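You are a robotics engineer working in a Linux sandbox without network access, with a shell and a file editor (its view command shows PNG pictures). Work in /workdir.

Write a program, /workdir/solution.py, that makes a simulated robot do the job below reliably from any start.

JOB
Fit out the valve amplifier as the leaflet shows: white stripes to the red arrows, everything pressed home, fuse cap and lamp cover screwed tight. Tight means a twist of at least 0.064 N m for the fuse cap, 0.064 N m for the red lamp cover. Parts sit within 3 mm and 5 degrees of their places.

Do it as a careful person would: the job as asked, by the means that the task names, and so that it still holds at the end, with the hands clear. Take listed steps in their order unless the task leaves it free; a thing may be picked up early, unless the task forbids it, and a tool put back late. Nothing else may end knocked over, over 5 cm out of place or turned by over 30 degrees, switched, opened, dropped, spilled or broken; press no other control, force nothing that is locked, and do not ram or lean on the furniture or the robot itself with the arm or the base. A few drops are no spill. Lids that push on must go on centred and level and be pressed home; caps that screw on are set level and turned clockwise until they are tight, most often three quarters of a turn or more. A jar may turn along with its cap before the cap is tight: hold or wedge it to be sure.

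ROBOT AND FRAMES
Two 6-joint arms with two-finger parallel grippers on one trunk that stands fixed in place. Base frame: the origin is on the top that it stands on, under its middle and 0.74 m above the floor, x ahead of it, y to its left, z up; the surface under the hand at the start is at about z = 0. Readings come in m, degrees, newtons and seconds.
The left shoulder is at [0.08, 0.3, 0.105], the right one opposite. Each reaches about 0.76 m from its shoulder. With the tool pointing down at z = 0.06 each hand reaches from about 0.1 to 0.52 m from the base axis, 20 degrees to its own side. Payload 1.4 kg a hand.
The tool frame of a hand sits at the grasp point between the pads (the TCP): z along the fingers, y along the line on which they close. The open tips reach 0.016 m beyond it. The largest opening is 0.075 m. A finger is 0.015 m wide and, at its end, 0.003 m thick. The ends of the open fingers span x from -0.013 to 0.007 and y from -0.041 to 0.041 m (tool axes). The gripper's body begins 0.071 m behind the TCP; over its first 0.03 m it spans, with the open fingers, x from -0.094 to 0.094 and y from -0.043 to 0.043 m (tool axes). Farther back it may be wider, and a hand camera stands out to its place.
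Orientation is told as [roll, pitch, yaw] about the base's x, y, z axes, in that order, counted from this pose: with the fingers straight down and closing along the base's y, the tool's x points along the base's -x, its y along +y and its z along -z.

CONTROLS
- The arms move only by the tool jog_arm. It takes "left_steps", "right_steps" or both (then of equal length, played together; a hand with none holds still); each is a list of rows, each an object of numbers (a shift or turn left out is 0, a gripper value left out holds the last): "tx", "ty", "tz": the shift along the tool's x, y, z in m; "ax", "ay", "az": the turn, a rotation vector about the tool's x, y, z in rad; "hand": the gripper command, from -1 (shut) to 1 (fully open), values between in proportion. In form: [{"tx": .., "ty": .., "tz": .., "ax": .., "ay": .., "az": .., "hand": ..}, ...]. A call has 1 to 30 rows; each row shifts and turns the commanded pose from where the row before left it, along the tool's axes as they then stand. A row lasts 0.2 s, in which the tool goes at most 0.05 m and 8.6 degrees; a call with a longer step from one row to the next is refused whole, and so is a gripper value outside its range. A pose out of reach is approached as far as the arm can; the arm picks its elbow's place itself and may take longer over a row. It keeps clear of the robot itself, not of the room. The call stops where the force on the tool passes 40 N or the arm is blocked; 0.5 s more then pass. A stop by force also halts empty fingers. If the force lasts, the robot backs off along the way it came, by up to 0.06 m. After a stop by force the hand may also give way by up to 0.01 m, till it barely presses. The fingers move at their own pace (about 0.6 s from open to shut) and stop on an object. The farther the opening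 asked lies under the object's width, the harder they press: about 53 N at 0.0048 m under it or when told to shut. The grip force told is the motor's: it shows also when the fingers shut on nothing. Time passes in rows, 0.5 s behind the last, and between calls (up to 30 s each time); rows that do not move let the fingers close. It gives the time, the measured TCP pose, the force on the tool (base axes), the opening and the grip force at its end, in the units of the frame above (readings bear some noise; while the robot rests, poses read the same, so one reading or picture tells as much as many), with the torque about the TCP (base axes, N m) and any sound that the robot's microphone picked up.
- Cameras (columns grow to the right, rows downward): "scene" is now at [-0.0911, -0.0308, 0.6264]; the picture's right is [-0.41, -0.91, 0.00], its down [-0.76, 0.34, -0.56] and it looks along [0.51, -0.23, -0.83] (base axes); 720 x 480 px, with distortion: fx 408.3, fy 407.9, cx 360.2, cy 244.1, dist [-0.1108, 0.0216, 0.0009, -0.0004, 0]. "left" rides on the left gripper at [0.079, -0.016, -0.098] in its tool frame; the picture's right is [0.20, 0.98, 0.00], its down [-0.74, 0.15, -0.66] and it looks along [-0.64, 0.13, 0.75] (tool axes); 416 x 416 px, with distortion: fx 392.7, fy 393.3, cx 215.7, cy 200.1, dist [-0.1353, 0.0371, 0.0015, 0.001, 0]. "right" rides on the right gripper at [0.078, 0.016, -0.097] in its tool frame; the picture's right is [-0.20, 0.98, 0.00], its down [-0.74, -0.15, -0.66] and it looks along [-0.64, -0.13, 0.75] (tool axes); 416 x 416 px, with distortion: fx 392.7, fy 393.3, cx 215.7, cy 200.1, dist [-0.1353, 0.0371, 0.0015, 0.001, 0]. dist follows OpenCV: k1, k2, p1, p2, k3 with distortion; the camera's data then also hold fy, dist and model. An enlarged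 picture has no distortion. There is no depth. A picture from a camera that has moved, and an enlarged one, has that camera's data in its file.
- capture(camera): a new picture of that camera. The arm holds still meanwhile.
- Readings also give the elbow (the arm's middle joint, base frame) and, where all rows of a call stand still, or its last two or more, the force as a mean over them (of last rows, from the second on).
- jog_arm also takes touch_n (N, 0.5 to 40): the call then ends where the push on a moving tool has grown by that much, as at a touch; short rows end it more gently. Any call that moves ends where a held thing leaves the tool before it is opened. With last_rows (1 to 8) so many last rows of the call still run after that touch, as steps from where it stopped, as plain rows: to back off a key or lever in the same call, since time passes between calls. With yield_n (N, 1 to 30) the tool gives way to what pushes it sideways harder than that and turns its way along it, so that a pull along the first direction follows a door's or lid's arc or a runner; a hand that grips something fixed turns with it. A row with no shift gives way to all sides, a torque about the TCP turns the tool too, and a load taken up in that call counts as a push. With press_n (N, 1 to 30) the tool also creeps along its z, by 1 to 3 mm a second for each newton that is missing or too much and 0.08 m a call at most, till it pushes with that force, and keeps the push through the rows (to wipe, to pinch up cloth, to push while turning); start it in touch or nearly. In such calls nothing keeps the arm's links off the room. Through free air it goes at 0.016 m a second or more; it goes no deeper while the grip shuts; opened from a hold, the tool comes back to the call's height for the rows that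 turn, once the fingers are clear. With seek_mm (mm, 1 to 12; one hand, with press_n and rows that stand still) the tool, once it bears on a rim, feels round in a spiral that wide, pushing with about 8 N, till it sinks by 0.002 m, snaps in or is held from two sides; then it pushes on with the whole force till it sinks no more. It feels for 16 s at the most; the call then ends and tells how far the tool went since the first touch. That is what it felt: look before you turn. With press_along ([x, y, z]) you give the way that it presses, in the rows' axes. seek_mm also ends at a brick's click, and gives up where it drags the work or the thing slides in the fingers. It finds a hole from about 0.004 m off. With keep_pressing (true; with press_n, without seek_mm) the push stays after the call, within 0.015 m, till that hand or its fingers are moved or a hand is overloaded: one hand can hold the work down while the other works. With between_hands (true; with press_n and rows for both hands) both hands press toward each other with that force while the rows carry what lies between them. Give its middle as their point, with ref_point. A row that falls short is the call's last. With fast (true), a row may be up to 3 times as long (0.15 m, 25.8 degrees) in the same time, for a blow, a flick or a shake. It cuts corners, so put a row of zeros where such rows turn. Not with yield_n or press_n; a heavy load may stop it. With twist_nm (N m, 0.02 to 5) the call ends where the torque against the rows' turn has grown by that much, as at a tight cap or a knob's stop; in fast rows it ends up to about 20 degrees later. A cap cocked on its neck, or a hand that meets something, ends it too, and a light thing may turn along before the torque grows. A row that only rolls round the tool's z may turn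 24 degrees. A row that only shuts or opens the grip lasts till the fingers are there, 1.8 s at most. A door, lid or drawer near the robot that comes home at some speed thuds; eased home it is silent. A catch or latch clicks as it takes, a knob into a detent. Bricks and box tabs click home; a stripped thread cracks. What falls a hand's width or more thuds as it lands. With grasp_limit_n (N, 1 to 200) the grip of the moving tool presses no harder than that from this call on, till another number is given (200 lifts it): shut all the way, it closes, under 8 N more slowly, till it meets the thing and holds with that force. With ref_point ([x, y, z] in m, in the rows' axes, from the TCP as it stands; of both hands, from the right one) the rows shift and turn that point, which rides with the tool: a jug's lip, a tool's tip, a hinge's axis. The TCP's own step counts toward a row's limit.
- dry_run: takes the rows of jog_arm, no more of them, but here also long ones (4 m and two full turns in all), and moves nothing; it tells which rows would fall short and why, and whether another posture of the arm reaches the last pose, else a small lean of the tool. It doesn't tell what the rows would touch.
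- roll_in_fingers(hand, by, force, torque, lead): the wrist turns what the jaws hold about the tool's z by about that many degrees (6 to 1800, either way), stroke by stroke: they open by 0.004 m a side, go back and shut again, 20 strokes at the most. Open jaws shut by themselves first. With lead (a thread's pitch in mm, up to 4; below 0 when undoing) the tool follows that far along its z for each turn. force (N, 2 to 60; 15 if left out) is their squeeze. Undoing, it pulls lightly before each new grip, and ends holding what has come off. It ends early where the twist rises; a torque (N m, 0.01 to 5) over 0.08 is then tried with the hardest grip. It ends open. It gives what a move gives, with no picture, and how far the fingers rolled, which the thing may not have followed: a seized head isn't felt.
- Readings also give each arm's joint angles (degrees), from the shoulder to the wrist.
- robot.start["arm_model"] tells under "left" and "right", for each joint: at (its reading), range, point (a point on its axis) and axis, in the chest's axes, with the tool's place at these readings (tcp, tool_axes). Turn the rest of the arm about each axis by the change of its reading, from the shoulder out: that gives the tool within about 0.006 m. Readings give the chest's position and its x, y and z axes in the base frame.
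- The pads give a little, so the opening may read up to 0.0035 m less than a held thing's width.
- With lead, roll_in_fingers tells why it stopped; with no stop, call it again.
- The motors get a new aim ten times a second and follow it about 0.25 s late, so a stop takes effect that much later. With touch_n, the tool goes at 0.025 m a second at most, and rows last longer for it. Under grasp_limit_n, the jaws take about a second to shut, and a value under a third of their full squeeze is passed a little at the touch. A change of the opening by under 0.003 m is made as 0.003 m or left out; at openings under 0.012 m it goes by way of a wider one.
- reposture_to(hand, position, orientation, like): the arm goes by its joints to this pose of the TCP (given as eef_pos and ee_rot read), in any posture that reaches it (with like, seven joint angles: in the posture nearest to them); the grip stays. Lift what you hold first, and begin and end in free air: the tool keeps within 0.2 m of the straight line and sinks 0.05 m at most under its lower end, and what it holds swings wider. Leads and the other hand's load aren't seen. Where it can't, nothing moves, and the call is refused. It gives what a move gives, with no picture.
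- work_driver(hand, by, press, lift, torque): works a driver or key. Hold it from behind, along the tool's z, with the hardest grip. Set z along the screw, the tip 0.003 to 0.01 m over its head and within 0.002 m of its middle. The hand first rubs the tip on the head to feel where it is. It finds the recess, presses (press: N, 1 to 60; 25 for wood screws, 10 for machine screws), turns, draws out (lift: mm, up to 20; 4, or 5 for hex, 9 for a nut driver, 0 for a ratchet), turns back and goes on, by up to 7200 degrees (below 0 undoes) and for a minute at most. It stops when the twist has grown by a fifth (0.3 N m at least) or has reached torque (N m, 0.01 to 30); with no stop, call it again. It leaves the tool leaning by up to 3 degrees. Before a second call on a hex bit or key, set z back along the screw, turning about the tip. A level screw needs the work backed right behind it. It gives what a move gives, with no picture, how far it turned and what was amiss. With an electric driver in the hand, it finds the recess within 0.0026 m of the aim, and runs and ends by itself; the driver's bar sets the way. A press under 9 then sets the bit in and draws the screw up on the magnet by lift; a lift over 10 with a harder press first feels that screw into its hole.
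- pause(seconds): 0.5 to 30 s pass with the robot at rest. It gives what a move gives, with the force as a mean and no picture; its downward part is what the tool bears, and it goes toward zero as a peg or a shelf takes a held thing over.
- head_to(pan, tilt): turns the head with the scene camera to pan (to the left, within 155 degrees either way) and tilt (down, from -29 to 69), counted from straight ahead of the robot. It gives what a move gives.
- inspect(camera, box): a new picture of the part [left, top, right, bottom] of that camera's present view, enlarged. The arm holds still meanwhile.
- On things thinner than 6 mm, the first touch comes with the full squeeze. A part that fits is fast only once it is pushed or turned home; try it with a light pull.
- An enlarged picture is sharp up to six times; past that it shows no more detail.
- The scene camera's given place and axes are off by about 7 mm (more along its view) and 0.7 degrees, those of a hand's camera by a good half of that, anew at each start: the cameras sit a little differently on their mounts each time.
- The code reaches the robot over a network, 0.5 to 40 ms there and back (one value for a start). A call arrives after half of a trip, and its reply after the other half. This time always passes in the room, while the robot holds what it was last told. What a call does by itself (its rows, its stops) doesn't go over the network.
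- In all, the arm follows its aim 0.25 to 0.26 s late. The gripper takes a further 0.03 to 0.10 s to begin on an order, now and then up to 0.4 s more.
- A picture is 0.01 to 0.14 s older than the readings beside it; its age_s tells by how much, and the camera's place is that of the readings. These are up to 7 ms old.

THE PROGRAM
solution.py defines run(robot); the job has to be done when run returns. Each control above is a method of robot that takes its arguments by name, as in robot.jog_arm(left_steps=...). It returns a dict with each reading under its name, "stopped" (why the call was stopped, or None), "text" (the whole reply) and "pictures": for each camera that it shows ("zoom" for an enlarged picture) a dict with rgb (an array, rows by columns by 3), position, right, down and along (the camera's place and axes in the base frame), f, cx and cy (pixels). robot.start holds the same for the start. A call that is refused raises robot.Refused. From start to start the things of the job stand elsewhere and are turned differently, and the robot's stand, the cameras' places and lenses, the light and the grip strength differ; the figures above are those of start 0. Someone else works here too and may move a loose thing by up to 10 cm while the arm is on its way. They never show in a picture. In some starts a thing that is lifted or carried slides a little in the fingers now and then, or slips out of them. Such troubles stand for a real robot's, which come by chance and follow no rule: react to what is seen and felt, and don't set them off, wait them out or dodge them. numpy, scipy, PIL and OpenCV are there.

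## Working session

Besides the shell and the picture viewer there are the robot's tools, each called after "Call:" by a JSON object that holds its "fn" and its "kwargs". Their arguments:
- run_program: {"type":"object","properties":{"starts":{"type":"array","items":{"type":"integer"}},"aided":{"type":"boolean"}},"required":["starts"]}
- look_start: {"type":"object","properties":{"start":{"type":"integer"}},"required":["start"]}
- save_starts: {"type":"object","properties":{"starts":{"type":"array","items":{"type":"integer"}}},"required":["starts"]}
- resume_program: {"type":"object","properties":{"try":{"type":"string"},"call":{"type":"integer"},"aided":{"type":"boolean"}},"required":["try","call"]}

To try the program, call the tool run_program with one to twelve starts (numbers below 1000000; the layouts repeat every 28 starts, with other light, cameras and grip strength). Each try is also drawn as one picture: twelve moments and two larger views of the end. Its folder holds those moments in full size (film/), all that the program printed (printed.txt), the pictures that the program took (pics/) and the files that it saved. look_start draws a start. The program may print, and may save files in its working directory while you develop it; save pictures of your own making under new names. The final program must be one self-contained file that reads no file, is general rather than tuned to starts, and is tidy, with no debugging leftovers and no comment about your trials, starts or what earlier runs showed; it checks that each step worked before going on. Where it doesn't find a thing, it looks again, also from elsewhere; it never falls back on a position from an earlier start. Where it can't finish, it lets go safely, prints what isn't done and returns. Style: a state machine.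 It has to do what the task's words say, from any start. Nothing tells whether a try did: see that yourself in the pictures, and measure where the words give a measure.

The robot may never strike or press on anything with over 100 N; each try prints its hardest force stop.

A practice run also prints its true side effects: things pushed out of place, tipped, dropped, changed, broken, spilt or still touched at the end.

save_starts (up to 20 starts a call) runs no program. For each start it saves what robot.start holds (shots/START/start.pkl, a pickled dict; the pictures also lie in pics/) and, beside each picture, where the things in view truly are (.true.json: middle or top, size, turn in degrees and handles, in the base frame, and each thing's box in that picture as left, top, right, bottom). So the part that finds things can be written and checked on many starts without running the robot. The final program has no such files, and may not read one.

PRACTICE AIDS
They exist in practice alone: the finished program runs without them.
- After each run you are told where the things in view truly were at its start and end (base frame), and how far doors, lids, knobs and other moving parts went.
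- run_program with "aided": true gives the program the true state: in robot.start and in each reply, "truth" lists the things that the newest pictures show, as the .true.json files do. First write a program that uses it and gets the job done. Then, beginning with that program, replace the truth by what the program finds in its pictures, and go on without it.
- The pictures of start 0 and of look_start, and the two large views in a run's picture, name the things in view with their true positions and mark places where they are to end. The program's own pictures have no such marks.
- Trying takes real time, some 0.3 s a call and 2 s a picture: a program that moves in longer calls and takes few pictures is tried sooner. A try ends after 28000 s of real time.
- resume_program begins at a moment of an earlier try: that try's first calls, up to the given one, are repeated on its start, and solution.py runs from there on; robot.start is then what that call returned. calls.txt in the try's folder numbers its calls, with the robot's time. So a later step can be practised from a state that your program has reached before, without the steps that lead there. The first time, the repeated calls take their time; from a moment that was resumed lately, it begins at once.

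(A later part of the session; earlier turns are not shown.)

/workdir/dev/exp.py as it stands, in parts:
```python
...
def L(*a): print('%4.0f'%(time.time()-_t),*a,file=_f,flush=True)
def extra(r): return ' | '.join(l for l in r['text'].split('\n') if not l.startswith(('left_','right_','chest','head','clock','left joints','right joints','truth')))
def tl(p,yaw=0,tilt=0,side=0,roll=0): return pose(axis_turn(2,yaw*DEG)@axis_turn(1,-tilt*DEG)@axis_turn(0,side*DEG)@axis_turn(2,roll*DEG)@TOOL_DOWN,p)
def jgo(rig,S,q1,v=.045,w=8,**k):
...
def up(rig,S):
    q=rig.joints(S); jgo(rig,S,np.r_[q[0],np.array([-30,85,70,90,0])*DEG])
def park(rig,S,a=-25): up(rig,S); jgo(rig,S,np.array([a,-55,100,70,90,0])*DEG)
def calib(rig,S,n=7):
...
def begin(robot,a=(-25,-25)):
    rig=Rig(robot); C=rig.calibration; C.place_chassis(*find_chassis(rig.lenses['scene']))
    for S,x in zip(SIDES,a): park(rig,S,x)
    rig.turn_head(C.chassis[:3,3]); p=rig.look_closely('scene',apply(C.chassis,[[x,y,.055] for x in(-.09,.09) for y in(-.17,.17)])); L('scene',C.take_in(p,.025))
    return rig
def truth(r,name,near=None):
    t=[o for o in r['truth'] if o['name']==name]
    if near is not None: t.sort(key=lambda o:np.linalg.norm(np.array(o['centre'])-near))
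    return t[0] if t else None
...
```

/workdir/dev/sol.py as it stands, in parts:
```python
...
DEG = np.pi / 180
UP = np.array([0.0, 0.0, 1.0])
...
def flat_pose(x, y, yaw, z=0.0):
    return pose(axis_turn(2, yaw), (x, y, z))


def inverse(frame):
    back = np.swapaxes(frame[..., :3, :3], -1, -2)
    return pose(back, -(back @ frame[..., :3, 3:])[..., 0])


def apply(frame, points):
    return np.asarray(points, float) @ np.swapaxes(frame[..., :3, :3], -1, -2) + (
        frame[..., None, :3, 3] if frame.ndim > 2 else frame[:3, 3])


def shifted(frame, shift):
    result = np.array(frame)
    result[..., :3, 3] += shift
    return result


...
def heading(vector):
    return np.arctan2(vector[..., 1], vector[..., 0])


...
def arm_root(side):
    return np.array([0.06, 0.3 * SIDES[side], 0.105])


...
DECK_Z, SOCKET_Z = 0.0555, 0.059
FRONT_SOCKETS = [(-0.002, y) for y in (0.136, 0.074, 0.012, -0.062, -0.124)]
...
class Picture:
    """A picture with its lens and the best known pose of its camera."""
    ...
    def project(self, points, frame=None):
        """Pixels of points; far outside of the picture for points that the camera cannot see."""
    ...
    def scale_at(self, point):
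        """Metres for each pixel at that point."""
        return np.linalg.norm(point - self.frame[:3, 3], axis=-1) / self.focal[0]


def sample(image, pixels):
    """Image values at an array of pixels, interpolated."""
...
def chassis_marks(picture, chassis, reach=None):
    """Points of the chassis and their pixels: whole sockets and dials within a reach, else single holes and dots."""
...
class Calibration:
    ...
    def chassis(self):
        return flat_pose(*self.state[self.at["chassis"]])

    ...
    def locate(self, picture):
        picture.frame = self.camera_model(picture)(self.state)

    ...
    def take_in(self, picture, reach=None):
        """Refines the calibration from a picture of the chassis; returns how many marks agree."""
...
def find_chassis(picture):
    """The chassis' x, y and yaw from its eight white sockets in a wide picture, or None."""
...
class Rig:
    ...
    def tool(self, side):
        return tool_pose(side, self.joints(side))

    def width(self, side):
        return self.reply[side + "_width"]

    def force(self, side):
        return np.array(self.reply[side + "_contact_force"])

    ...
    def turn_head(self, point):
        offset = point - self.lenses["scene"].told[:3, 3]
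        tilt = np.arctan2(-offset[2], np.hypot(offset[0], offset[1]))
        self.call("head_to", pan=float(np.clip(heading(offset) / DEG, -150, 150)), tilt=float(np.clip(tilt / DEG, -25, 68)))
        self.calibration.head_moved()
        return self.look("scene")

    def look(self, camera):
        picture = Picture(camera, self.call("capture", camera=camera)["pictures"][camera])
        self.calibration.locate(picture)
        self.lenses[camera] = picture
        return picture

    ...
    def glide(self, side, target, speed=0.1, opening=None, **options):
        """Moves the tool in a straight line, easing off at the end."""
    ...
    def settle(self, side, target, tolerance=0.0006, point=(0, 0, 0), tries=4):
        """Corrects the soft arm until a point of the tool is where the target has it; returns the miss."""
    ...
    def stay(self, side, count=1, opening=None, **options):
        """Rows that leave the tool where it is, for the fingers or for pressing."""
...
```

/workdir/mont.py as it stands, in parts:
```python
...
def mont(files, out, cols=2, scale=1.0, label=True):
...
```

```bash
cd /workdir; cat src/30_rig.py dev/exp.py dev/e1.py build.sh mont.py
```

```text
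# ----------------------------------------------------------------------------
# The robot, moved in true (calibrated) poses
# ----------------------------------------------------------------------------

FULL_OPENING = 0.075
ROW_SECONDS = 0.2
ROW_KEYS = ("tx", "ty", "tz", "ax", "ay", "az")


def straight_poses(start, end, count):
    """Evenly spaced poses after the start, up to the end."""
    step = step_between(start, end)
    shares = np.arange(1, count + 1)[:, None] / count
    return start @ pose(Rotation.from_rotvec(shares * step[3:]).as_matrix(), shares * step[:3])


class Rig:
    """The arms, the head and the cameras."""

    def __init__(self, robot):
        self.robot, self.reply = robot, robot.start
        self.calibration = Calibration(robot.start)
        self.commanded = {side: read_tool(robot.start, side) for side in SIDES}
        self.lenses = {name: Picture(name, data) for name, data in robot.start["pictures"].items()}
        self.aim = {side: FULL_OPENING for side in SIDES}

    def call(self, control, **arguments):
        try:
            reply = getattr(self.robot, control)(**arguments)
        except self.robot.Refused as refusal:
            raise Trouble(f"{control} was refused: {refusal}") from None
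        if "left_eef_pos" in reply:
            self.reply = reply
            for side in SIDES:
                self.calibration.arm_moved(side, self.read_joints(side))
        return reply

    def read_joints(self, side):
        joints = joints_for(side, read_tool(self.reply, side))
        told = np.array(self.reply[side + "_joint angles"])[[0, 1, 3, 4, 5, 6]] * DEG
        return joints if np.all(abs(joints - told) < 1 * DEG) else told

    def joints(self, side):
        return self.calibration.true_joints(side, self.read_joints(side))

    def tool(self, side):
        return tool_pose(side, self.joints(side))

    def width(self, side):
        return self.reply[side + "_width"]

    def force(self, side):
        return np.array(self.reply[side + "_contact_force"])

    # Looking

    def turn_head(self, point):
        offset = point - self.lenses["scene"].told[:3, 3]
        tilt = np.arctan2(-offset[2], np.hypot(offset[0], offset[1]))
        self.call("head_to", pan=float(np.clip(heading(offset) / DEG, -150, 150)), tilt=float(np.clip(tilt / DEG, -25, 68)))
        self.calibration.head_moved()
        return self.look("scene")

    def look(self, camera):
        picture = Picture(camera, self.call("capture", camera=camera)["pictures"][camera])
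        self.calibration.locate(picture)
        self.lenses[camera] = picture
        return picture

    def lens(self, camera):
        """The camera as it stands now, for telling where things will show."""
        lens = self.lenses[camera]
        view = Picture.__new__(Picture)
        view.__dict__.update(lens.__dict__)
        if camera != "scene":
            view.told = read_tool(self.reply, camera) @ self.calibration.nominal_mount[camera]
        self.calibration.locate(view)
        return view

    def look_closely(self, camera, points, border=0.01):
        """An enlarged picture of these points, or None if they are out of view."""
        lens, points = self.lens(camera), np.reshape(points, (-1, 3))
        pixels = lens.project(points)
        if pixels.min() < -2000 or not lens.holds(pixels.mean(0), 4):
            return None
        half = (np.ptp(pixels, axis=0) / 2 + border / lens.scale_at(points.mean(0)))
        half = np.maximum(half, lens.size / 12)
        middle = (pixels.min(0) + pixels.max(0)) / 2
        low, high = np.maximum(middle - half, 0), np.minimum(middle + half, lens.size - 1)
        if np.all(high - low > 0.8 * lens.size):
            return self.look(camera)
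        reply = self.call("inspect", camera=camera, box=[int(round(v)) for v in (*low, *high)])
        picture = Picture(camera, reply["pictures"]["zoom"])
        self.calibration.locate(picture)
        return picture

    # Moving

    def jog(self, side, joints, opening=None, **options):
        """Runs through true postures, one for each row; returns the last reply."""
        joints = np.reshape(joints, (-1, 6))
        shares = np.linspace(0, 1, len(joints) + 1)[1:, None]
        anchors = np.unique(np.r_[np.arange(0, len(joints), 5), len(joints) - 1])
        errors = np.array([joints[k] - self.calibration.read_joints(side, joints[k]) for k in anchors])
        errors = np.column_stack([np.interp(np.arange(len(joints)), anchors, column) for column in errors.T])
        poses = tool_pose(side, joints - errors)
        steps = step_between(np.concatenate([self.commanded[side][None], poses[:-1]]), poses)
        rows = [dict(zip(ROW_KEYS, map(float, step))) for step in steps]
        if opening is not None:
            rows[0]["hand"] = self.grip_command(side, opening)
        for first in range(0, len(rows), 30):
            reply = self.call("jog_arm", **{side + "_steps": rows[first:first + 30]}, **options)
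            if reply["stopped"]:
                break
        reached = read_tool(self.reply, side)
        gap = step_between(poses[-1], reached)
        followed = not reply["stopped"] and "press_n" not in options and np.linalg.norm(gap[:3]) < 0.015
        self.commanded[side] = poses[-1] @ from_step(0.3 * gap) if followed else reached
        return reply

    def grip_command(self, side, opening):
        self.aim[side] = float(np.clip(opening, 0, FULL_OPENING))
        return 2 * self.aim[side] / FULL_OPENING - 1

    def glide(self, side, target, speed=0.1, opening=None, **options):
        """Moves the tool in a straight line, easing off at the end."""
        start = self.tool(side)
        step = step_between(start, target)
        count = max(1, int(np.ceil(max(np.linalg.norm(step[:3]) / (speed * ROW_SECONDS), np.linalg.norm(step[3:]) / (6 * DEG)))))
        joints = joints_for(side, straight_poses(start, target, count))
        if np.isnan(joints).any():
            raise Trouble("a pose is out of reach")
        return self.jog(side, joints, opening, **options)

    def settle(self, side, target, tolerance=0.0006, point=(0, 0, 0), tries=4):
        """Corrects the soft arm until a point of the tool is where the target has it; returns the miss."""
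        for attempt in range(tries + 1):
            tool = self.tool(side)
            miss = np.linalg.norm(apply(tool, point) - apply(target, point))
            twist = np.linalg.norm(step_between(tool, target)[3:])
            if (miss < tolerance and twist < 0.8 * DEG) or attempt == tries:
                return miss
            self.commanded[side] = read_tool(self.reply, side)
            if self.glide(side, target)["stopped"]:
                raise Trouble("the hand met something")

    def stay(self, side, count=1, opening=None, **options):
        """Rows that leave the tool where it is, for the fingers or for pressing."""
        rows = [{"tz": 0.0} for _ in range(count)]
        if opening is not None:
            rows[0]["hand"] = self.grip_command(side, opening)
        reply = self.call("jog_arm", **{side + "_steps": rows}, **options)
        if reply["stopped"] or "press_n" in options:
            self.commanded[side] = read_tool(reply, side)
        return reply

import sys,time,pickle,warnings; sys.path.insert(0,'/workdir/dev'); warnings.simplefilter('ignore')
from sol import *
np.set_printoptions(precision=1,suppress=True,linewidth=200)
_f=open('log.txt','w'); _t=time.time()
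def L(*a): print('%4.0f'%(time.time()-_t),*a,file=_f,flush=True)
def extra(r): return ' | '.join(l for l in r['text'].split('\n') if not l.startswith(('left_','right_','chest','head','clock','left joints','right joints','truth')))
def tl(p,yaw=0,tilt=0,side=0,roll=0): return pose(axis_turn(2,yaw*DEG)@axis_turn(1,-tilt*DEG)@axis_turn(0,side*DEG)@axis_turn(2,roll*DEG)@TOOL_DOWN,p)
def jgo(rig,S,q1,v=.045,w=8,**k):
    if np.ndim(q1)==2: q1=joints_for(S,q1)
    if joint_margin(q1)<0: L('LIMIT',q1/DEG)
    q0=rig.joints(S); n=1
    while True:
        qs=q0+(q1-q0)*np.linspace(0,1,n+1)[:,None]; T=tool_pose(S,qs); d=step_between(T[:-1],T[1:])
        if np.linalg.norm(d[:,:3],axis=1).max()<v and np.linalg.norm(d[:,3:],axis=1).max()<w*DEG: break
        n+=1
    r=rig.jog(S,qs[1:],**k)
    if r['stopped']: L('STOP',r['stopped'])
    return r
def up(rig,S):
    q=rig.joints(S); jgo(rig,S,np.r_[q[0],np.array([-30,85,70,90,0])*DEG])
def park(rig,S,a=-25): up(rig,S); jgo(rig,S,np.array([a,-55,100,70,90,0])*DEG)
def calib(rig,S,n=7):
    rng=np.random.default_rng(0); C=rig.calibration; M=C.nominal_mount[S]
    for roll,side,tilt in [(0,0,10),(-45,-25,0),(-90,0,15),(-40,25,5),(40,-25,15),(90,0,0),(45,25,10)][:n]:
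        for k in range(2000):
            look=apply(C.chassis,[rng.uniform(-.04,.03),rng.uniform(-.03,.1),.055]); az=heading(look-arm_root(S))/DEG
            T=tl([0,0,0],az,tilt+rng.uniform(0,k/40),side,roll); T[:3,3]=look-T[:3,:3]@(M[:3,3]+M[:3,2]*rng.uniform(.2,.3+k/5000))
            if joint_margin(joints_for(S,T))>4*DEG and T[2,3]>.15 and T[0,3]<C.chassis[0,3]+.08 and np.hypot(*(T[:2,3]-arm_root(S)[:2]))>.14: break
        else: continue
        jgo(rig,S,T); L('cal',S,C.take_in(rig.look(S),.025))
def begin(robot,a=(-25,-25)):
    rig=Rig(robot); C=rig.calibration; C.place_chassis(*find_chassis(rig.lenses['scene']))
    for S,x in zip(SIDES,a): park(rig,S,x)
    rig.turn_head(C.chassis[:3,3]); p=rig.look_closely('scene',apply(C.chassis,[[x,y,.055] for x in(-.09,.09) for y in(-.17,.17)])); L('scene',C.take_in(p,.025))
    return rig
def truth(r,name,near=None):
    t=[o for o in r['truth'] if o['name']==name]
    if near is not None: t.sort(key=lambda o:np.linalg.norm(np.array(o['centre'])-near))
    return t[0] if t else None
def tr(r,name,near=None):
    o=truth(r,name,near); return o and (o['centre'],o['yaw'],o['tilt'])
import sys; sys.path.insert(0,'/workdir/dev')
from exp import *
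def run(robot):
    rig=begin(robot,(-25,-15)); rec=[]; seen={}
    for pt in ([.3,-.3,0],[.3,.3,0],[.35,0,0]):
        rig.turn_head(np.array(pt)); r=robot.capture(camera='scene')
        for o in r['truth']:
            key=(o['name'],*o.get('centre',[]))
            if key in seen: continue
            seen[key]=o; c=np.array(o['centre']); L(o)
            if max(o['size'])>.15: continue
            p=rig.look_closely('scene',c,.06)
            if p is not None: rec.append((o,p))
    C=rig.calibration
    for y in (-.12,0.,.12):
        p=rig.look_closely('scene',apply(C.chassis,[0,y,.07]),.1); rec.append(({'name':'chassis','frame':C.chassis},p))
    for b in ([-.0635,-.11,.07],[-.0635,0,.06]):
        p=rig.look_closely('scene',apply(C.chassis,b),.04); rec.append(({'name':'chassis','frame':C.chassis},p))
    r=robot.capture(camera='scene')
    rig.turn_head(np.array([.5,.15,.5])); c=rig.lenses['scene'].frame; rt,dn,a=c[:3,:3].T; S='left'
    p=c[:3,3]+a*.42
    for sg in (1,-1):
      for ang in (0,30,-30,60,-60):
        z=rt*np.cos(ang*DEG)+dn*np.sin(ang*DEG); T=pose(np.c_[np.cross(sg*a,z),sg*a,z],p+rt*.05)
        if joint_margin(joints_for(S,T))>3*DEG:
            up(rig,S); jgo(rig,S,T,opening=0); rec.append(({'name':'hand','T':rig.tool(S)},rig.look_closely('scene',apply(T,[-.02,0,-.08]),.13))); break
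    pickle.dump(rec,open('rec.pkl','wb'))
#!/bin/bash
# build.sh            -> pure solution.py ;  build.sh dev/xxx.py -> dev wrapper as solution.py
cd /workdir; cat src/*.py > dev/sol.py
if [ -n "$1" ]; then cp $1 solution.py; else cp dev/sol.py solution.py; fi
import sys, cv2, numpy as np
def mont(files, out, cols=2, scale=1.0, label=True):
    ims=[]
    for f in files:
        im=cv2.imread(f) if isinstance(f,str) else f
        if scale!=1: im=cv2.resize(im,None,fx=scale,fy=scale,interpolation=cv2.INTER_AREA if scale<1 else cv2.INTER_CUBIC)
        if label and isinstance(f,str): cv2.putText(im,f.split('/')[-1][:-4],(3,14),0,0.45,(0,255,255),1)
        ims.append(im)
    h=max(i.shape[0] for i in ims); w=max(i.shape[1] for i in ims)
    rows=(len(ims)+cols-1)//cols
    M=np.zeros((rows*h,cols*w,3),np.uint8)
    for k,i in enumerate(ims):
        M[(k//cols)*h:(k//cols)*h+i.shape[0],(k%cols)*w:(k%cols)*w+i.shape[1]]=i
    cv2.imwrite(out,M)
if __name__=='__main__':
    mont(sys.argv[4:],sys.argv[1],int(sys.argv[2]),float(sys.argv[3]))
```

```bash
cd /workdir; rm -f /tmp/a.png; cat runs/007_start2/log.txt | head -5 | cut -c1-300; cat runs/007_start8/log.txt | head -3| cut -c1-300; cat > /tmp/v.py <<'E'
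import sys,pickle; sys.path[:0]=['/workdir','/workdir/dev']
from sol import *; from mont import mont
rec=pickle.load(open('/workdir/runs/007_start8/rec.pkl','rb'))
ims=[p.rgb[...,::-1].copy() for o,p in rec if o['name'] in('chassis','hand')]
print(len(ims))
mont(ims[:6],'/tmp/a.png',2)
E
python3 /tmp/v.py
```

```text
  17 scene 100
  19 {'name': 'pilot bulb', 'centre': [0.397, -0.225, 0.021], 'size': [0.009, 0.009, 0.026], 'yaw': 85.0, 'tilt': 0, 'foot_top_z': [0.008, 0.034]}
  20 {'name': 'tall valve', 'centre': [0.391, 0.329, 0.058], 'size': [0.032, 0.032, 0.1], 'yaw': -90.0, 'tilt': 0, 'foot_top_z': [0.008, 0.108]}
  20 {'name': 'blue capacitor', 'centre': [0.514, 0.323, 0.017], 'size': [0.034, 0.034, 0.082], 'yaw': -17.0, 'tilt': 90, 'foot_top_z': [-0.003, 0.037]}
  21 {'name': 'blue capacitor', 'centre': [0.47, 0.249, 0.017], 'size': [0.034, 0.034, 0.082], 'yaw': 152.0, 'tilt': 90, 'foot_top_z': [-0.003, 0.037]}
  18 scene 100
  21 {'name': 'white fuse', 'centre': [0.268, -0.238, 0.024], 'size': [0.006, 0.006, 0.032], 'yaw': -90.0, 'tilt': 0, 'foot_top_z': [0.008, 0.04]}
  21 {'name': 'pilot bulb', 'centre': [0.083, -0.062, 0.013], 'size': [0.009, 0.009, 0.026], 'yaw': -139.0, 'tilt': 0, 'foot_top_z': [0.0, 0.026]}
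6
```

View /tmp/a.png

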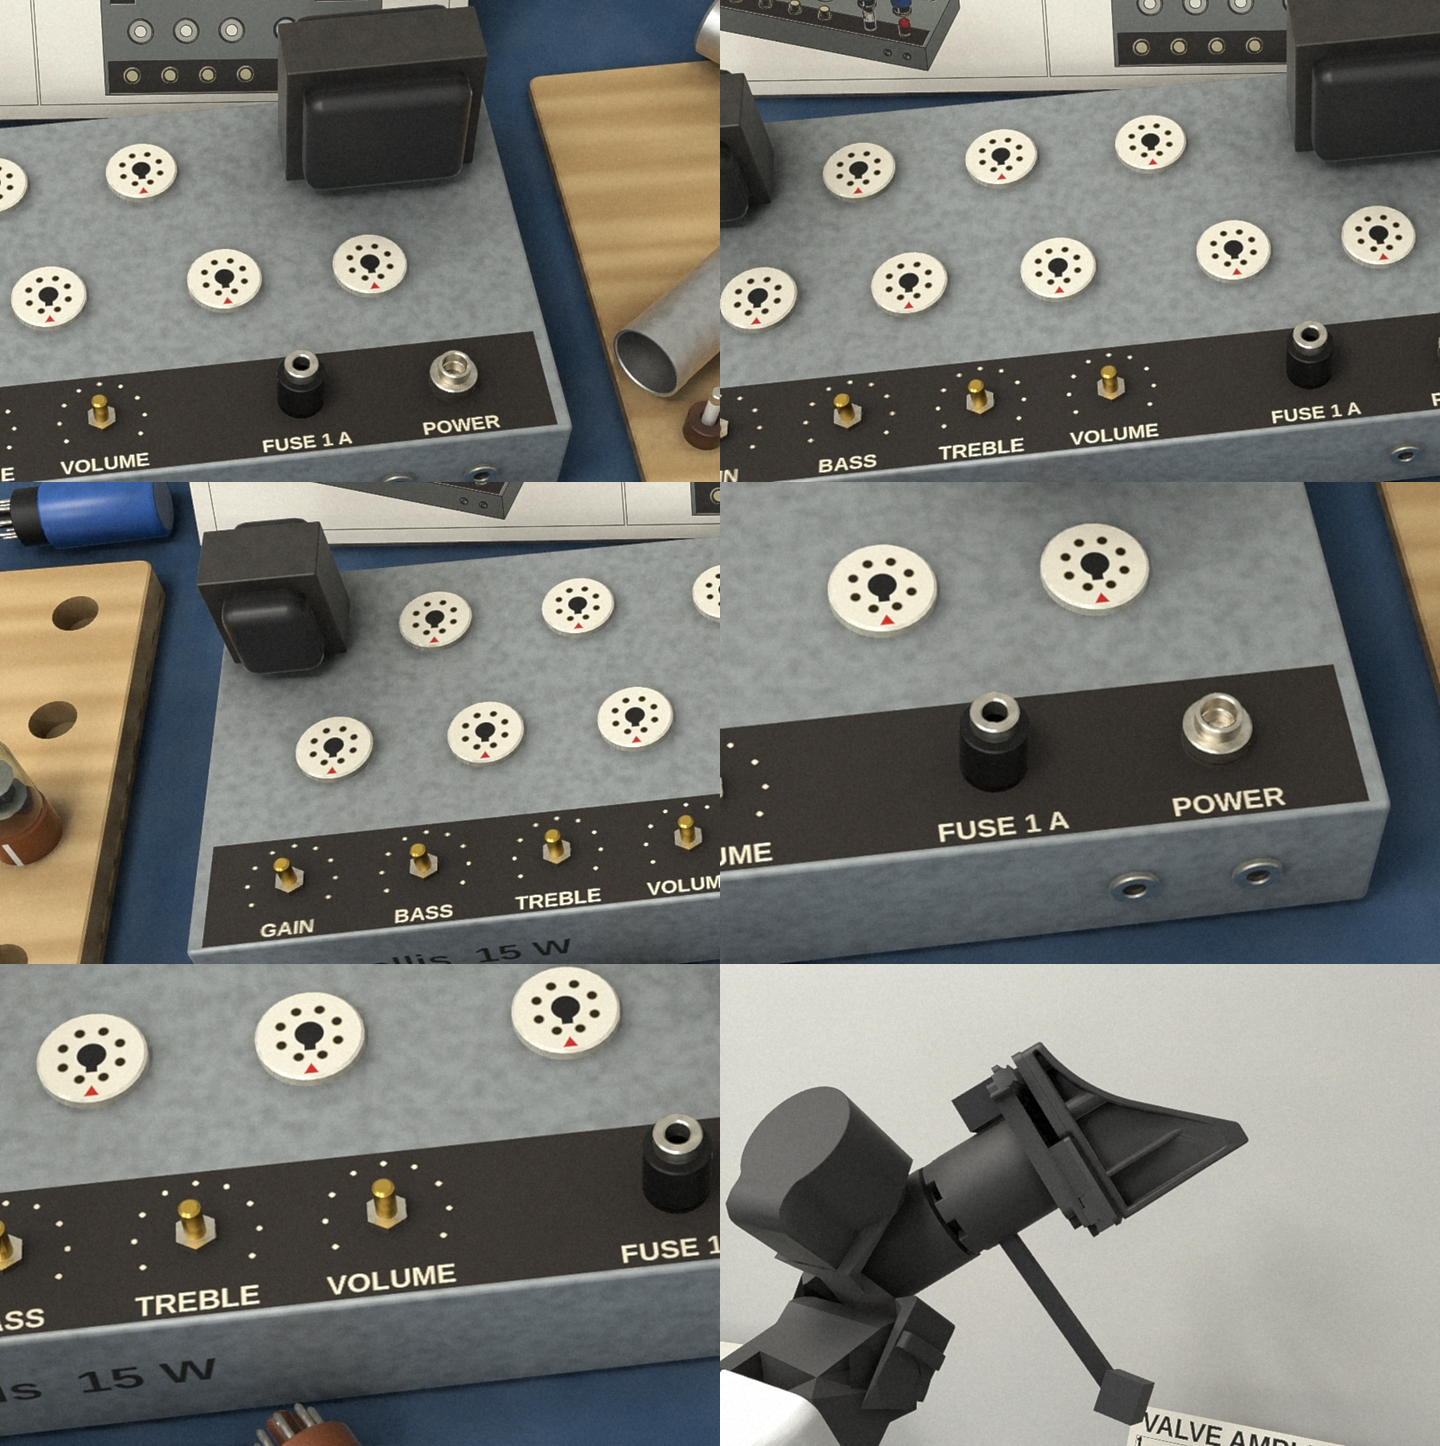

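```bash
cd /workdir; rm -f /tmp/a.png; cat > /tmp/v.py <<'E'
import sys,pickle; sys.path[:0]=['/workdir','/workdir/dev']
from sol import *; from mont import mont
ims=[]
for run in ('007_start8','007_start2'):
  rec=pickle.load(open(f'/workdir/runs/{run}/rec.pkl','rb'))
  for o,p in rec:
    if o['name']!='hand': continue
    s=.0004
    z,x=np.meshgrid(np.arange(-.27,.04,s),np.arange(-.16,.12,s))
    g=np.stack([x,0*x,z],-1); im=sample(p.rgb,p.project(apply(o['T'],g)))[...,::-1].copy()
    im=np.clip(im*1.5,0,255).astype(np.uint8)
    for v in np.arange(-.26,.04,.02):
        c=int((v+.27)/s); cv2.line(im,(c,0),(c,2000),(0,0,255) if abs(v)<1e-6 else (0,160,0),1); cv2.putText(im,'%d'%round(v*1000),(c+2,12),0,.4,(255,0,0))
    for v in np.arange(-.16,.12,.02):
        c=int((v+.16)/s); cv2.line(im,(0,c),(2000,c),(0,0,255) if abs(v)<1e-6 else (0,160,0),1); cv2.putText(im,'%d'%round(v*1000),(2,c-2),0,.4,(255,0,0))
    ims.append(im)
print(len(ims))
mont(ims[:2],'/tmp/a.png',2)
E
python3 /tmp/v.py
```

```text
2
```

View /tmp/a.png

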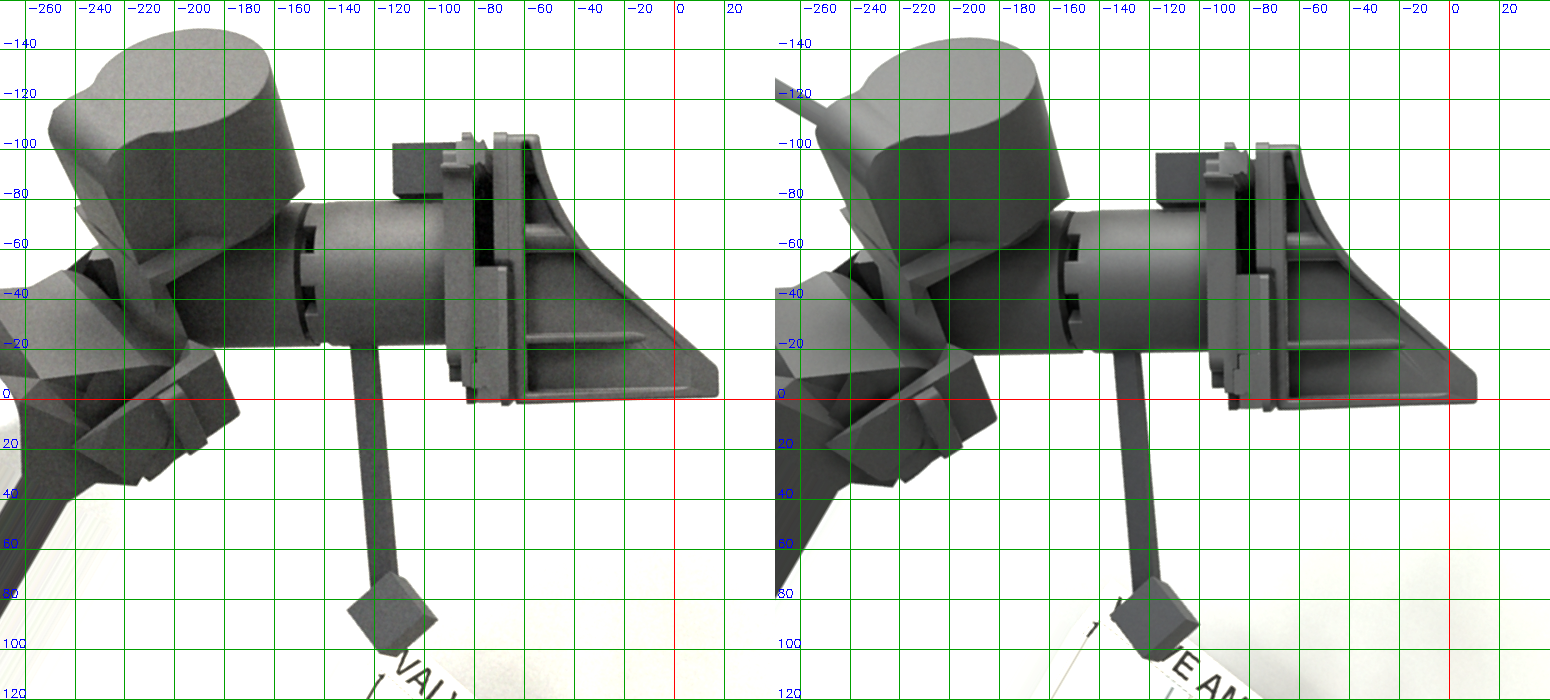

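```bash
cd /workdir; rm -f /tmp/a.png; cat > /tmp/v.py <<'E'
import sys,pickle; sys.path[:0]=['/workdir','/workdir/dev']
from sol import *; from mont import mont
ims=[]
def circ(im,p,F,c,r,col,k):
    a=np.linspace(0,2*np.pi,40); px=p.project(apply(F,np.c_[c[0]+r*np.cos(a),c[1]+r*np.sin(a),0*a+c[2]]))
    for q in (px+.5)*k-.5: cv2.circle(im,tuple(int(round(v)) for v in q),1,col,-1)
for run in ('007_start8','007_start2'):
  rec=pickle.load(open(f'/workdir/runs/{run}/rec.pkl','rb'))
  ch=[(o,p) for o,p in rec if o['name']=='chassis']
  for (o,p),cs in ((ch[3],[(-.0635,-.086),(-.0635,-.148)]),(ch[4],[(-.0635,-.006)])):
    F=o['frame']; k=4
    pts,px=chassis_marks(p,F); print(len(pts), np.abs(p.project(apply(F,pts))-px).mean(0))
    im=cv2.resize(p.rgb[...,::-1],None,fx=k,fy=k,interpolation=cv2.INTER_CUBIC); im=(255*(im/255.)**.7).astype(np.uint8)
    for c in cs:
        for z in np.arange(.055,.0951,.005):
            q=(p.project(apply(F,[*c,z]))+.5)*k; q=tuple(int(v) for v in q); cv2.circle(im,q,2,(0,0,255),-1); cv2.putText(im,'%d'%round(z*1000),(q[0]+6,q[1]+4),0,.4,(0,255,255))
        circ(im,p,F,(*c,.0555),.01,(0,255,0),k)
        q=(p.project(apply(F,[*c,.068]))*k).astype(int); ims.append(im[max(q[1]-260,0):q[1]+260,max(q[0]-230,0):q[0]+230].copy())
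mont(ims,'/tmp/a.png',3)
E
python3 /tmp/v.py
```

```text
20 [1.95294649 0.76225253]
46 [1.73488885 0.65486648]
0 [nan nan]
0 [nan nan]/tmp/v.py:12: RuntimeWarning: Mean of empty slice.
  pts,px=chassis_marks(p,F); print(len(pts), np.abs(p.project(apply(F,pts))-px).mean(0))
numpy/_core/_methods.py:136: RuntimeWarning: invalid value encountered in divide
  ret = um.true_divide(
```

View /tmp/a.png

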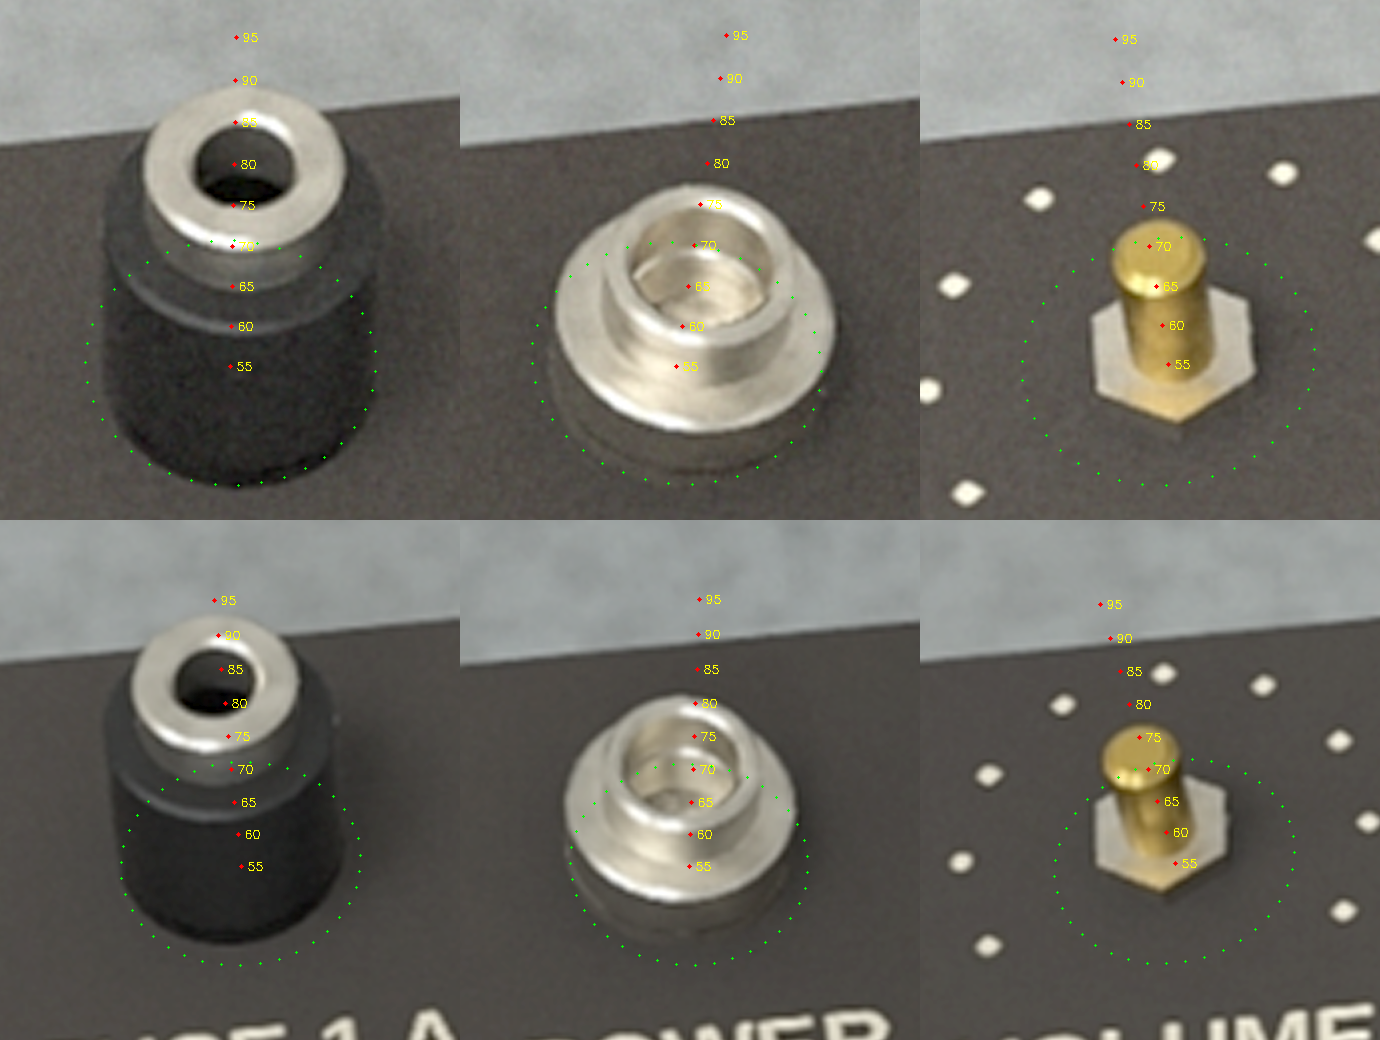

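```bash
cd /workdir
cat > /tmp/v.py <<'E'
import sys,pickle,json,glob; sys.path[:0]=['/workdir','/workdir/dev']
from sol import *
ab={'white fuse':'fu','pilot bulb':'bu','tall valve':'T','rectifier valve':'R','blue capacitor':'C','short valve':'S','valve shield':'sh','fuse cap':'fc','red lamp cover':'lc','cream knob':'k'}
for s in range(28):
    st=pickle.load(open(f'shots/{s}/start.pkl','rb')); ch=find_chassis(Picture('scene',st['pictures']['scene']))
    seen={}
    for f in glob.glob(f'shots/{s}/pics/*.true.json'):
        j=json.load(open(f)); j=j if isinstance(j,list) else j.get('things',j)
        for o in j:
            if o['name'] in ab: seen[(o['name'],*o['centre'])]=o
    print(s,'ch %.2f,%.2f'%ch[:2],' '.join('%s%s(%d,%d)'%(ab[o['name']],'^' if o['tilt']<20 else ('v' if o['tilt']>150 else ''),o['centre'][0]*100,o['centre'][1]*100) for o in seen.values()))
E
python3 /tmp/v.py
```

```text
0 ch 0.35,-0.27 fu^(28,-52) bu^(18,-35) T(21,-6) T(15,4) R^(39,4) C(54,1) C(46,-9) S(12,-20) S(48,-15) S(47,-21) sh(47,-57) sh(34,-70) sh(16,-66) fc^(60,-65) k^(43,-68) k^(19,-55)
1 ch 0.36,-0.28 fu^(26,-53) T(53,3) T(15,8) R(51,-4) C(34,12) C(48,-17) S(17,-17) S(12,-4) S(5,-11) sh(57,-59) sh(41,-60) sh(48,-26) fc^(60,-63) lc(32,-54) k^(14,-32) k^(32,-70)
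2 ch 0.34,0.09 fu^(26,-18) bu^(39,-22) T(16,40) T^(39,32) R(20,46) C(51,32) C(47,24) S(20,20) S(13,2) S(57,39) sh(54,-23) sh(47,-11) sh(4,-14) fc^(14,-22) lc(28,-21) k^(43,-35)
3 ch 0.35,-0.27 fu^(26,-54) T(10,7) T(48,-9) R(9,-11) C(46,-24) C(29,9) S(20,-10) S(19,-36) S(61,2) sh(46,-56) sh(60,-59) sh(6,-50) fc^(21,-72) k^(52,-54) k^(44,-61) k^(40,-64)
4 ch 0.33,-0.07 fu^(26,-33) T(24,31) T^(39,17) R(15,0) C(54,29) C(48,8) S(15,15) S(47,3) S(56,19) sh(21,-22) sh(44,-51) sh(55,-40) lc(34,-29) k^(36,-50) k^(13,-21) k^(48,-28)
5 ch 0.29,-0.12 bu^(28,-49) T(42,7) T(16,3) R(12,-3) C(2,10) C(52,14) S(43,-9) S(13,21) S(14,-17) sh(5,-15) sh(52,-40) sh(43,-23) lc(28,-39) k^(26,-59) k^(33,-45) k^(37,-57)
6 ch 0.35,-0.28 fu^(26,-53) bu^(43,-57) T(16,-13) T^(38,-3) R^(38,3) C(48,-25) C(13,-1) S(55,1) S(13,-23) S(21,-22) sh(39,-67) sh(15,-48) sh(53,-57) fc^(48,-52) k^(38,-56) k^(7,-48)
7 ch 0.33,-0.27 fu^(26,-53) bu^(27,-69) T^(32,4) T(17,-14) R^(39,4) C(48,-26) C(59,3) S(16,-38) S(10,-1) S(15,11) sh(63,-62) sh(48,-70) sh(13,-48) lc(43,-53) k^(48,-37) k^(17,-68)
8 ch 0.35,0.03 fu^(26,-23) bu^(8,-6) T(12,16) T(14,27) R(63,31) C(53,30) S(13,7) S(20,3) S^(33,29) sh(46,-32) sh(31,-24) sh(61,-27) fc^(12,-18) lc(28,-38) k^(15,-28) k^(18,-12)
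9 ch 0.35,-0.17 bu^(20,-45) T(15,10) T(21,-5) R^(39,14) C(50,7) C(47,20) S(21,-11) S(8,-6) S(55,14) sh(37,-45) sh(25,-61) sh(61,-49) fc^(19,-26) lc(22,-19) k^(14,-21) k^(47,-59)
10 ch 0.35,-0.17 fu^(26,-43) bu^(20,-37) T(15,1) T(48,1) R(60,11) C(48,-10) C(59,19) S(19,-17) S(9,-11) S(16,13) sh(15,-49) sh(47,-25) sh(41,-51) fc^(55,-44) lc(17,-30) k^(59,-49)
11 ch 0.34,-0.18 fu^(26,-43) T(20,4) T(11,6) R(61,11) C(50,5) C(26,20) S(15,-13) S^(26,14) S(17,-6) sh(21,-29) sh(56,-48) sh(42,-62) fc^(35,-58) lc(24,-49) k^(18,-41) k^(55,-43)
12 ch 0.35,-0.07 fu^(26,-33) bu^(11,-8) T(27,29) T(47,0) R(15,0) C(41,29) C^(45,24) S(53,25) S(15,24) S^(32,17) sh(58,-38) sh(22,-54) sh(46,-50) fc^(32,-34) lc(19,-22) k^(12,-16)
13 ch 0.35,-0.17 fu^(26,-43) bu^(58,-44) T(13,-7) T(48,-11) R(56,14) C(28,19) C(36,3) S(17,18) S(12,5) S^(32,7) sh(17,-18) sh(45,-47) sh(48,-21) fc^(17,-46) lc(26,-58) k^(39,-58)
14 ch 0.34,-0.17 fu^(24,-42) bu^(37,-59) T(18,4) T^(39,7) R(55,11) C(17,-6) C(51,25) S(16,-12) S(17,18) S(27,21) sh(14,-48) sh(12,-60) sh(59,-59) fc^(18,-34) lc(45,-49) k^(19,-23)
15 ch 0.36,-0.19 bu^(34,-41) T(17,1) T(18,-8) R^(38,16) C(59,20) C^(45,15) S(17,-24) S(8,7) S(55,8) sh(56,-50) sh(12,-59) sh(31,-53) fc^(24,-48) lc(10,-47) k^(25,-63) k^(42,-41)
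16 ch 0.34,-0.28 T(25,9) T(16,2) R(58,5) C(21,-21) C(54,-3) S(47,-20) S^(13,8) S(11,-15) sh(41,-50) sh(42,-75) sh(21,-70) fc^(25,-57) k^(21,-35) k^(14,-65) k^(56,-55) k^(16,-53)
17 ch 0.34,-0.18 fu^(26,-43) bu^(35,-63) T(13,6) T(19,0) R(58,15) C(48,-2) C(31,21) S(7,10) S(21,-9) S(14,-22) sh(42,-63) sh(50,-58) sh(63,-47) fc^(37,-49) lc(48,-29) k^(31,-56)
18 ch 0.33,-0.26 fu^(23,-52) T(47,-8) T(48,-19) R(12,-1) C(16,-16) C(28,10) S(19,-34) S^(26,4) S(19,10) sh(15,-42) sh(50,-74) sh(34,-54) fc^(51,-53) lc(32,-65) k^(60,-54) k(46,-58)
19 ch 0.34,0.03 bu^(41,-27) T(16,15) T(48,15) R(30,39) C(54,38) C(15,41) S(20,3) S^(26,34) S(15,28) sh(25,-39) sh(60,-27) sh(16,-19) fc^(52,-37) lc(19,-6) k^(16,-12) k^(37,-22)
20 ch 0.33,-0.18 fu^(26,-43) bu^(25,-59) T(52,8) T^(39,7) R(54,19) C(14,4) C(48,-10) S(19,10) S(13,-13) S(8,12) sh(34,-62) sh(63,-47) sh(35,-44) lc(18,-29) k^(47,-52) k^(9,-46)
21 ch 0.34,-0.17 fu^(26,-43) bu^(15,-42) T(61,12) T(16,3) R^(39,14) C(52,7) C(32,22) S(12,13) S(21,-5) S(14,-12) sh(51,-45) sh(15,-59) sh(47,-32) fc^(40,-47) lc(35,-53) k^(14,-47)
22 ch 0.35,-0.28 fu^(26,-53) bu^(42,-54) T(4,-11) T(55,8) R(17,8) C(31,14) C(52,0) S(20,-34) S(18,-8) S(18,-18) sh(40,-59) sh(41,-72) sh(54,-54) fc^(55,-60) lc(61,-56) k^(30,-66)
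23 ch 0.33,-0.08 fu^(27,-32) bu^(20,-28) T(5,15) T(9,-5) R(21,17) C(47,7) C(23,30) S(57,23) S^(26,24) S(18,0) sh(43,-32) sh(32,-33) sh(58,-49) fc^(38,-39) lc(64,-34) k^(17,-15)
24 ch 0.34,-0.08 fu^(24,-32) bu^(34,-48) T(12,18) T(14,0) R^(39,22) C(56,17) C(33,30) S(18,26) S^(27,22) S(19,-13) sh(10,-15) sh(45,-38) sh(45,-51) lc(39,-53) k^(28,-36) k^(39,-33)
25 ch 0.34,-0.19 fu^(26,-43) bu^(20,-46) T(61,15) T^(39,7) R(17,-5) C(47,0) C(24,19) S(17,-23) S(7,9) S(16,10) sh(40,-53) sh(53,-61) sh(17,-59) fc^(47,-51) k^(38,-61) k^(57,-47)
26 ch 0.34,-0.18 bu^(20,-33) T(12,7) T(56,11) R^(39,14) C(56,20) C^(45,14) S(12,-14) S(20,15) S(17,-3) sh(33,-56) sh(27,-56) sh(43,-41) fc^(16,-28) lc(47,-23) k^(19,-59) k^(39,-60)
27 ch 0.34,-0.27 fu^(26,-53) bu^(24,-55) T(16,-21) T^(39,-2) R(16,-2) C(54,3) C(47,9) S(66,1) S(20,14) S(47,-8) sh(33,-50) sh(32,-71) sh(55,-60) fc^(5,-46) lc(39,-58) k^(19,-62)
```

```bash
cd /workdir; cat >> dev/exp.py <<'E'
_n=[0]
def save(p,name):
    if p is None: return
    _n[0]+=1; cv2.imwrite('m%02d_%s.png'%(_n[0],name),p.rgb[...,::-1])
def st(rig,S,tag,ref=None,r=None):
    T=rig.tool(S); p=T[:3,3]-(0 if ref is None else ref)
    L(tag,'t=%.0f'%rig.reply['clock'],'p',p*1000,'F',rig.force(S),'tq',np.array(rig.reply[S+'_ft_torque'])*1000,'w %.1f g %.0f'%(rig.width(S)*1000,rig.reply[S+'_grasp_force']),extra(r)[:400] if r else '')
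def vert(rig,S): return [float(v) for v in rig.tool(S)[:3,:3].T@-UP]
def near(rig,pt,name,cam='scene',border=.05):
    lens=rig.lens(cam); px=lens.project(pt); h=max(border/lens.scale_at(pt),20)
    b=[int(max(px[0]-h,0)),int(max(px[1]-h,0)),int(min(px[0]+h,lens.size[0]-1)),int(min(px[1]+h,lens.size[1]-1))]
    r=rig.robot.inspect(camera=cam,box=b); p=Picture(cam,r['pictures']['zoom']); rig.calibration.locate(p)
    return truth(r,name,pt),p
E
cat > dev/e2.py <<'E'
import sys; sys.path.insert(0,'/workdir/dev')
from exp import *
def run(robot):
    rig=begin(robot); C=rig.calibration; S='left'; rec=[]
    calib(rig,S); park(rig,S); rig.turn_head(apply(C.chassis,[0,.2,0])); r=robot.capture(camera='scene')
    o=[o for o in r['truth'] if o['name']=='short valve' and o['tilt']<5][0]; L(o); L('chassis',C.state[C.at['chassis']]*1000)
    c=np.array(o['centre']); foot=o['foot_top_z'][0]; g=np.r_[c[:2],foot+.058]
    sock=apply(C.chassis,[*FRONT_SOCKETS[0],SOCKET_Z]); yaw=heading(sock-arm_root(S))/DEG+8; cy=heading(C.chassis[:3,0])/DEG
    T=tl(g,yaw,15); up(rig,S); jgo(rig,S,shifted(T,UP*.09),opening=.05); p=rig.look(S); save(p,'pre'); rec.append(('pre',rig.tool(S),p))
    rig.glide(S,T); rig.settle(S,T); st(rig,S,'at',g); p=rig.look(S); save(p,'at'); rec.append(('at',rig.tool(S),p))
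    r=rig.stay(S,1,0,grasp_limit_n=25); st(rig,S,'shut',g,r); Tg=rig.tool(S)
    held=inverse(Tg)@flat_pose(c[0],c[1],(o['yaw']+90)*DEG,foot); held[1,3]=0
    r=rig.glide(S,shifted(T,UP*.1),.06); st(rig,S,'lift',g,r); p=rig.look(S); save(p,'held'); rec.append(('held',rig.tool(S),p))
    goal=flat_pose(sock[0],sock[1],cy*DEG,sock[2])@inverse(held)
    jgo(rig,S,shifted(goal,UP*.05)); L('in',C.take_in(rig.look(S)))
    H=shifted(goal,UP*.008); rig.glide(S,H); p=rig.look(S); L('in',C.take_in(p)); save(p,'hover'); rec.append(('hover',rig.tool(S),p))
    L('settle',rig.settle(S,H,.0003)*1000); o2,p=near(rig,sock+UP*.03,'short valve'); L(o2,sock*1000); save(p,'hover_s'); rec.append(('hover_s',rig.tool(S),p))
    ref=goal[:3,3]; st(rig,S,'hover',ref)
    for k in range(9):
        r=rig.glide(S,shifted(goal,UP*(.005-k*.003))); st(rig,S,'step %d'%(5-3*k),ref,r)
        if r['stopped'] or rig.force(S)[2]>18: break
    o2,p=near(rig,sock+UP*.03,'short valve'); L(o2); save(p,'a')
    r=rig.stay(S,5,press_n=20,seek_mm=4,press_along=vert(rig,S)); st(rig,S,'seek',ref,r)
    o2,p=near(rig,sock+UP*.03,'short valve'); L(o2); save(p,'b')
    r=rig.stay(S,8,press_n=30,press_along=vert(rig,S)); st(rig,S,'press',ref,r)
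    o2,p=near(rig,sock+UP*.03,'short valve'); L(o2); save(p,'c')
    r=rig.stay(S,1,.05); st(rig,S,'open',ref,r)
    o2,p=near(rig,sock+UP*.03,'short valve'); L(o2); save(p,'d')
    rig.glide(S,shifted(rig.tool(S),UP*.06)); save(rig.look(S),'end')
    pickle.dump(rec,open('rec.pkl','wb'))
E
./build.sh dev/e2.py
```

```text
(no output)
```

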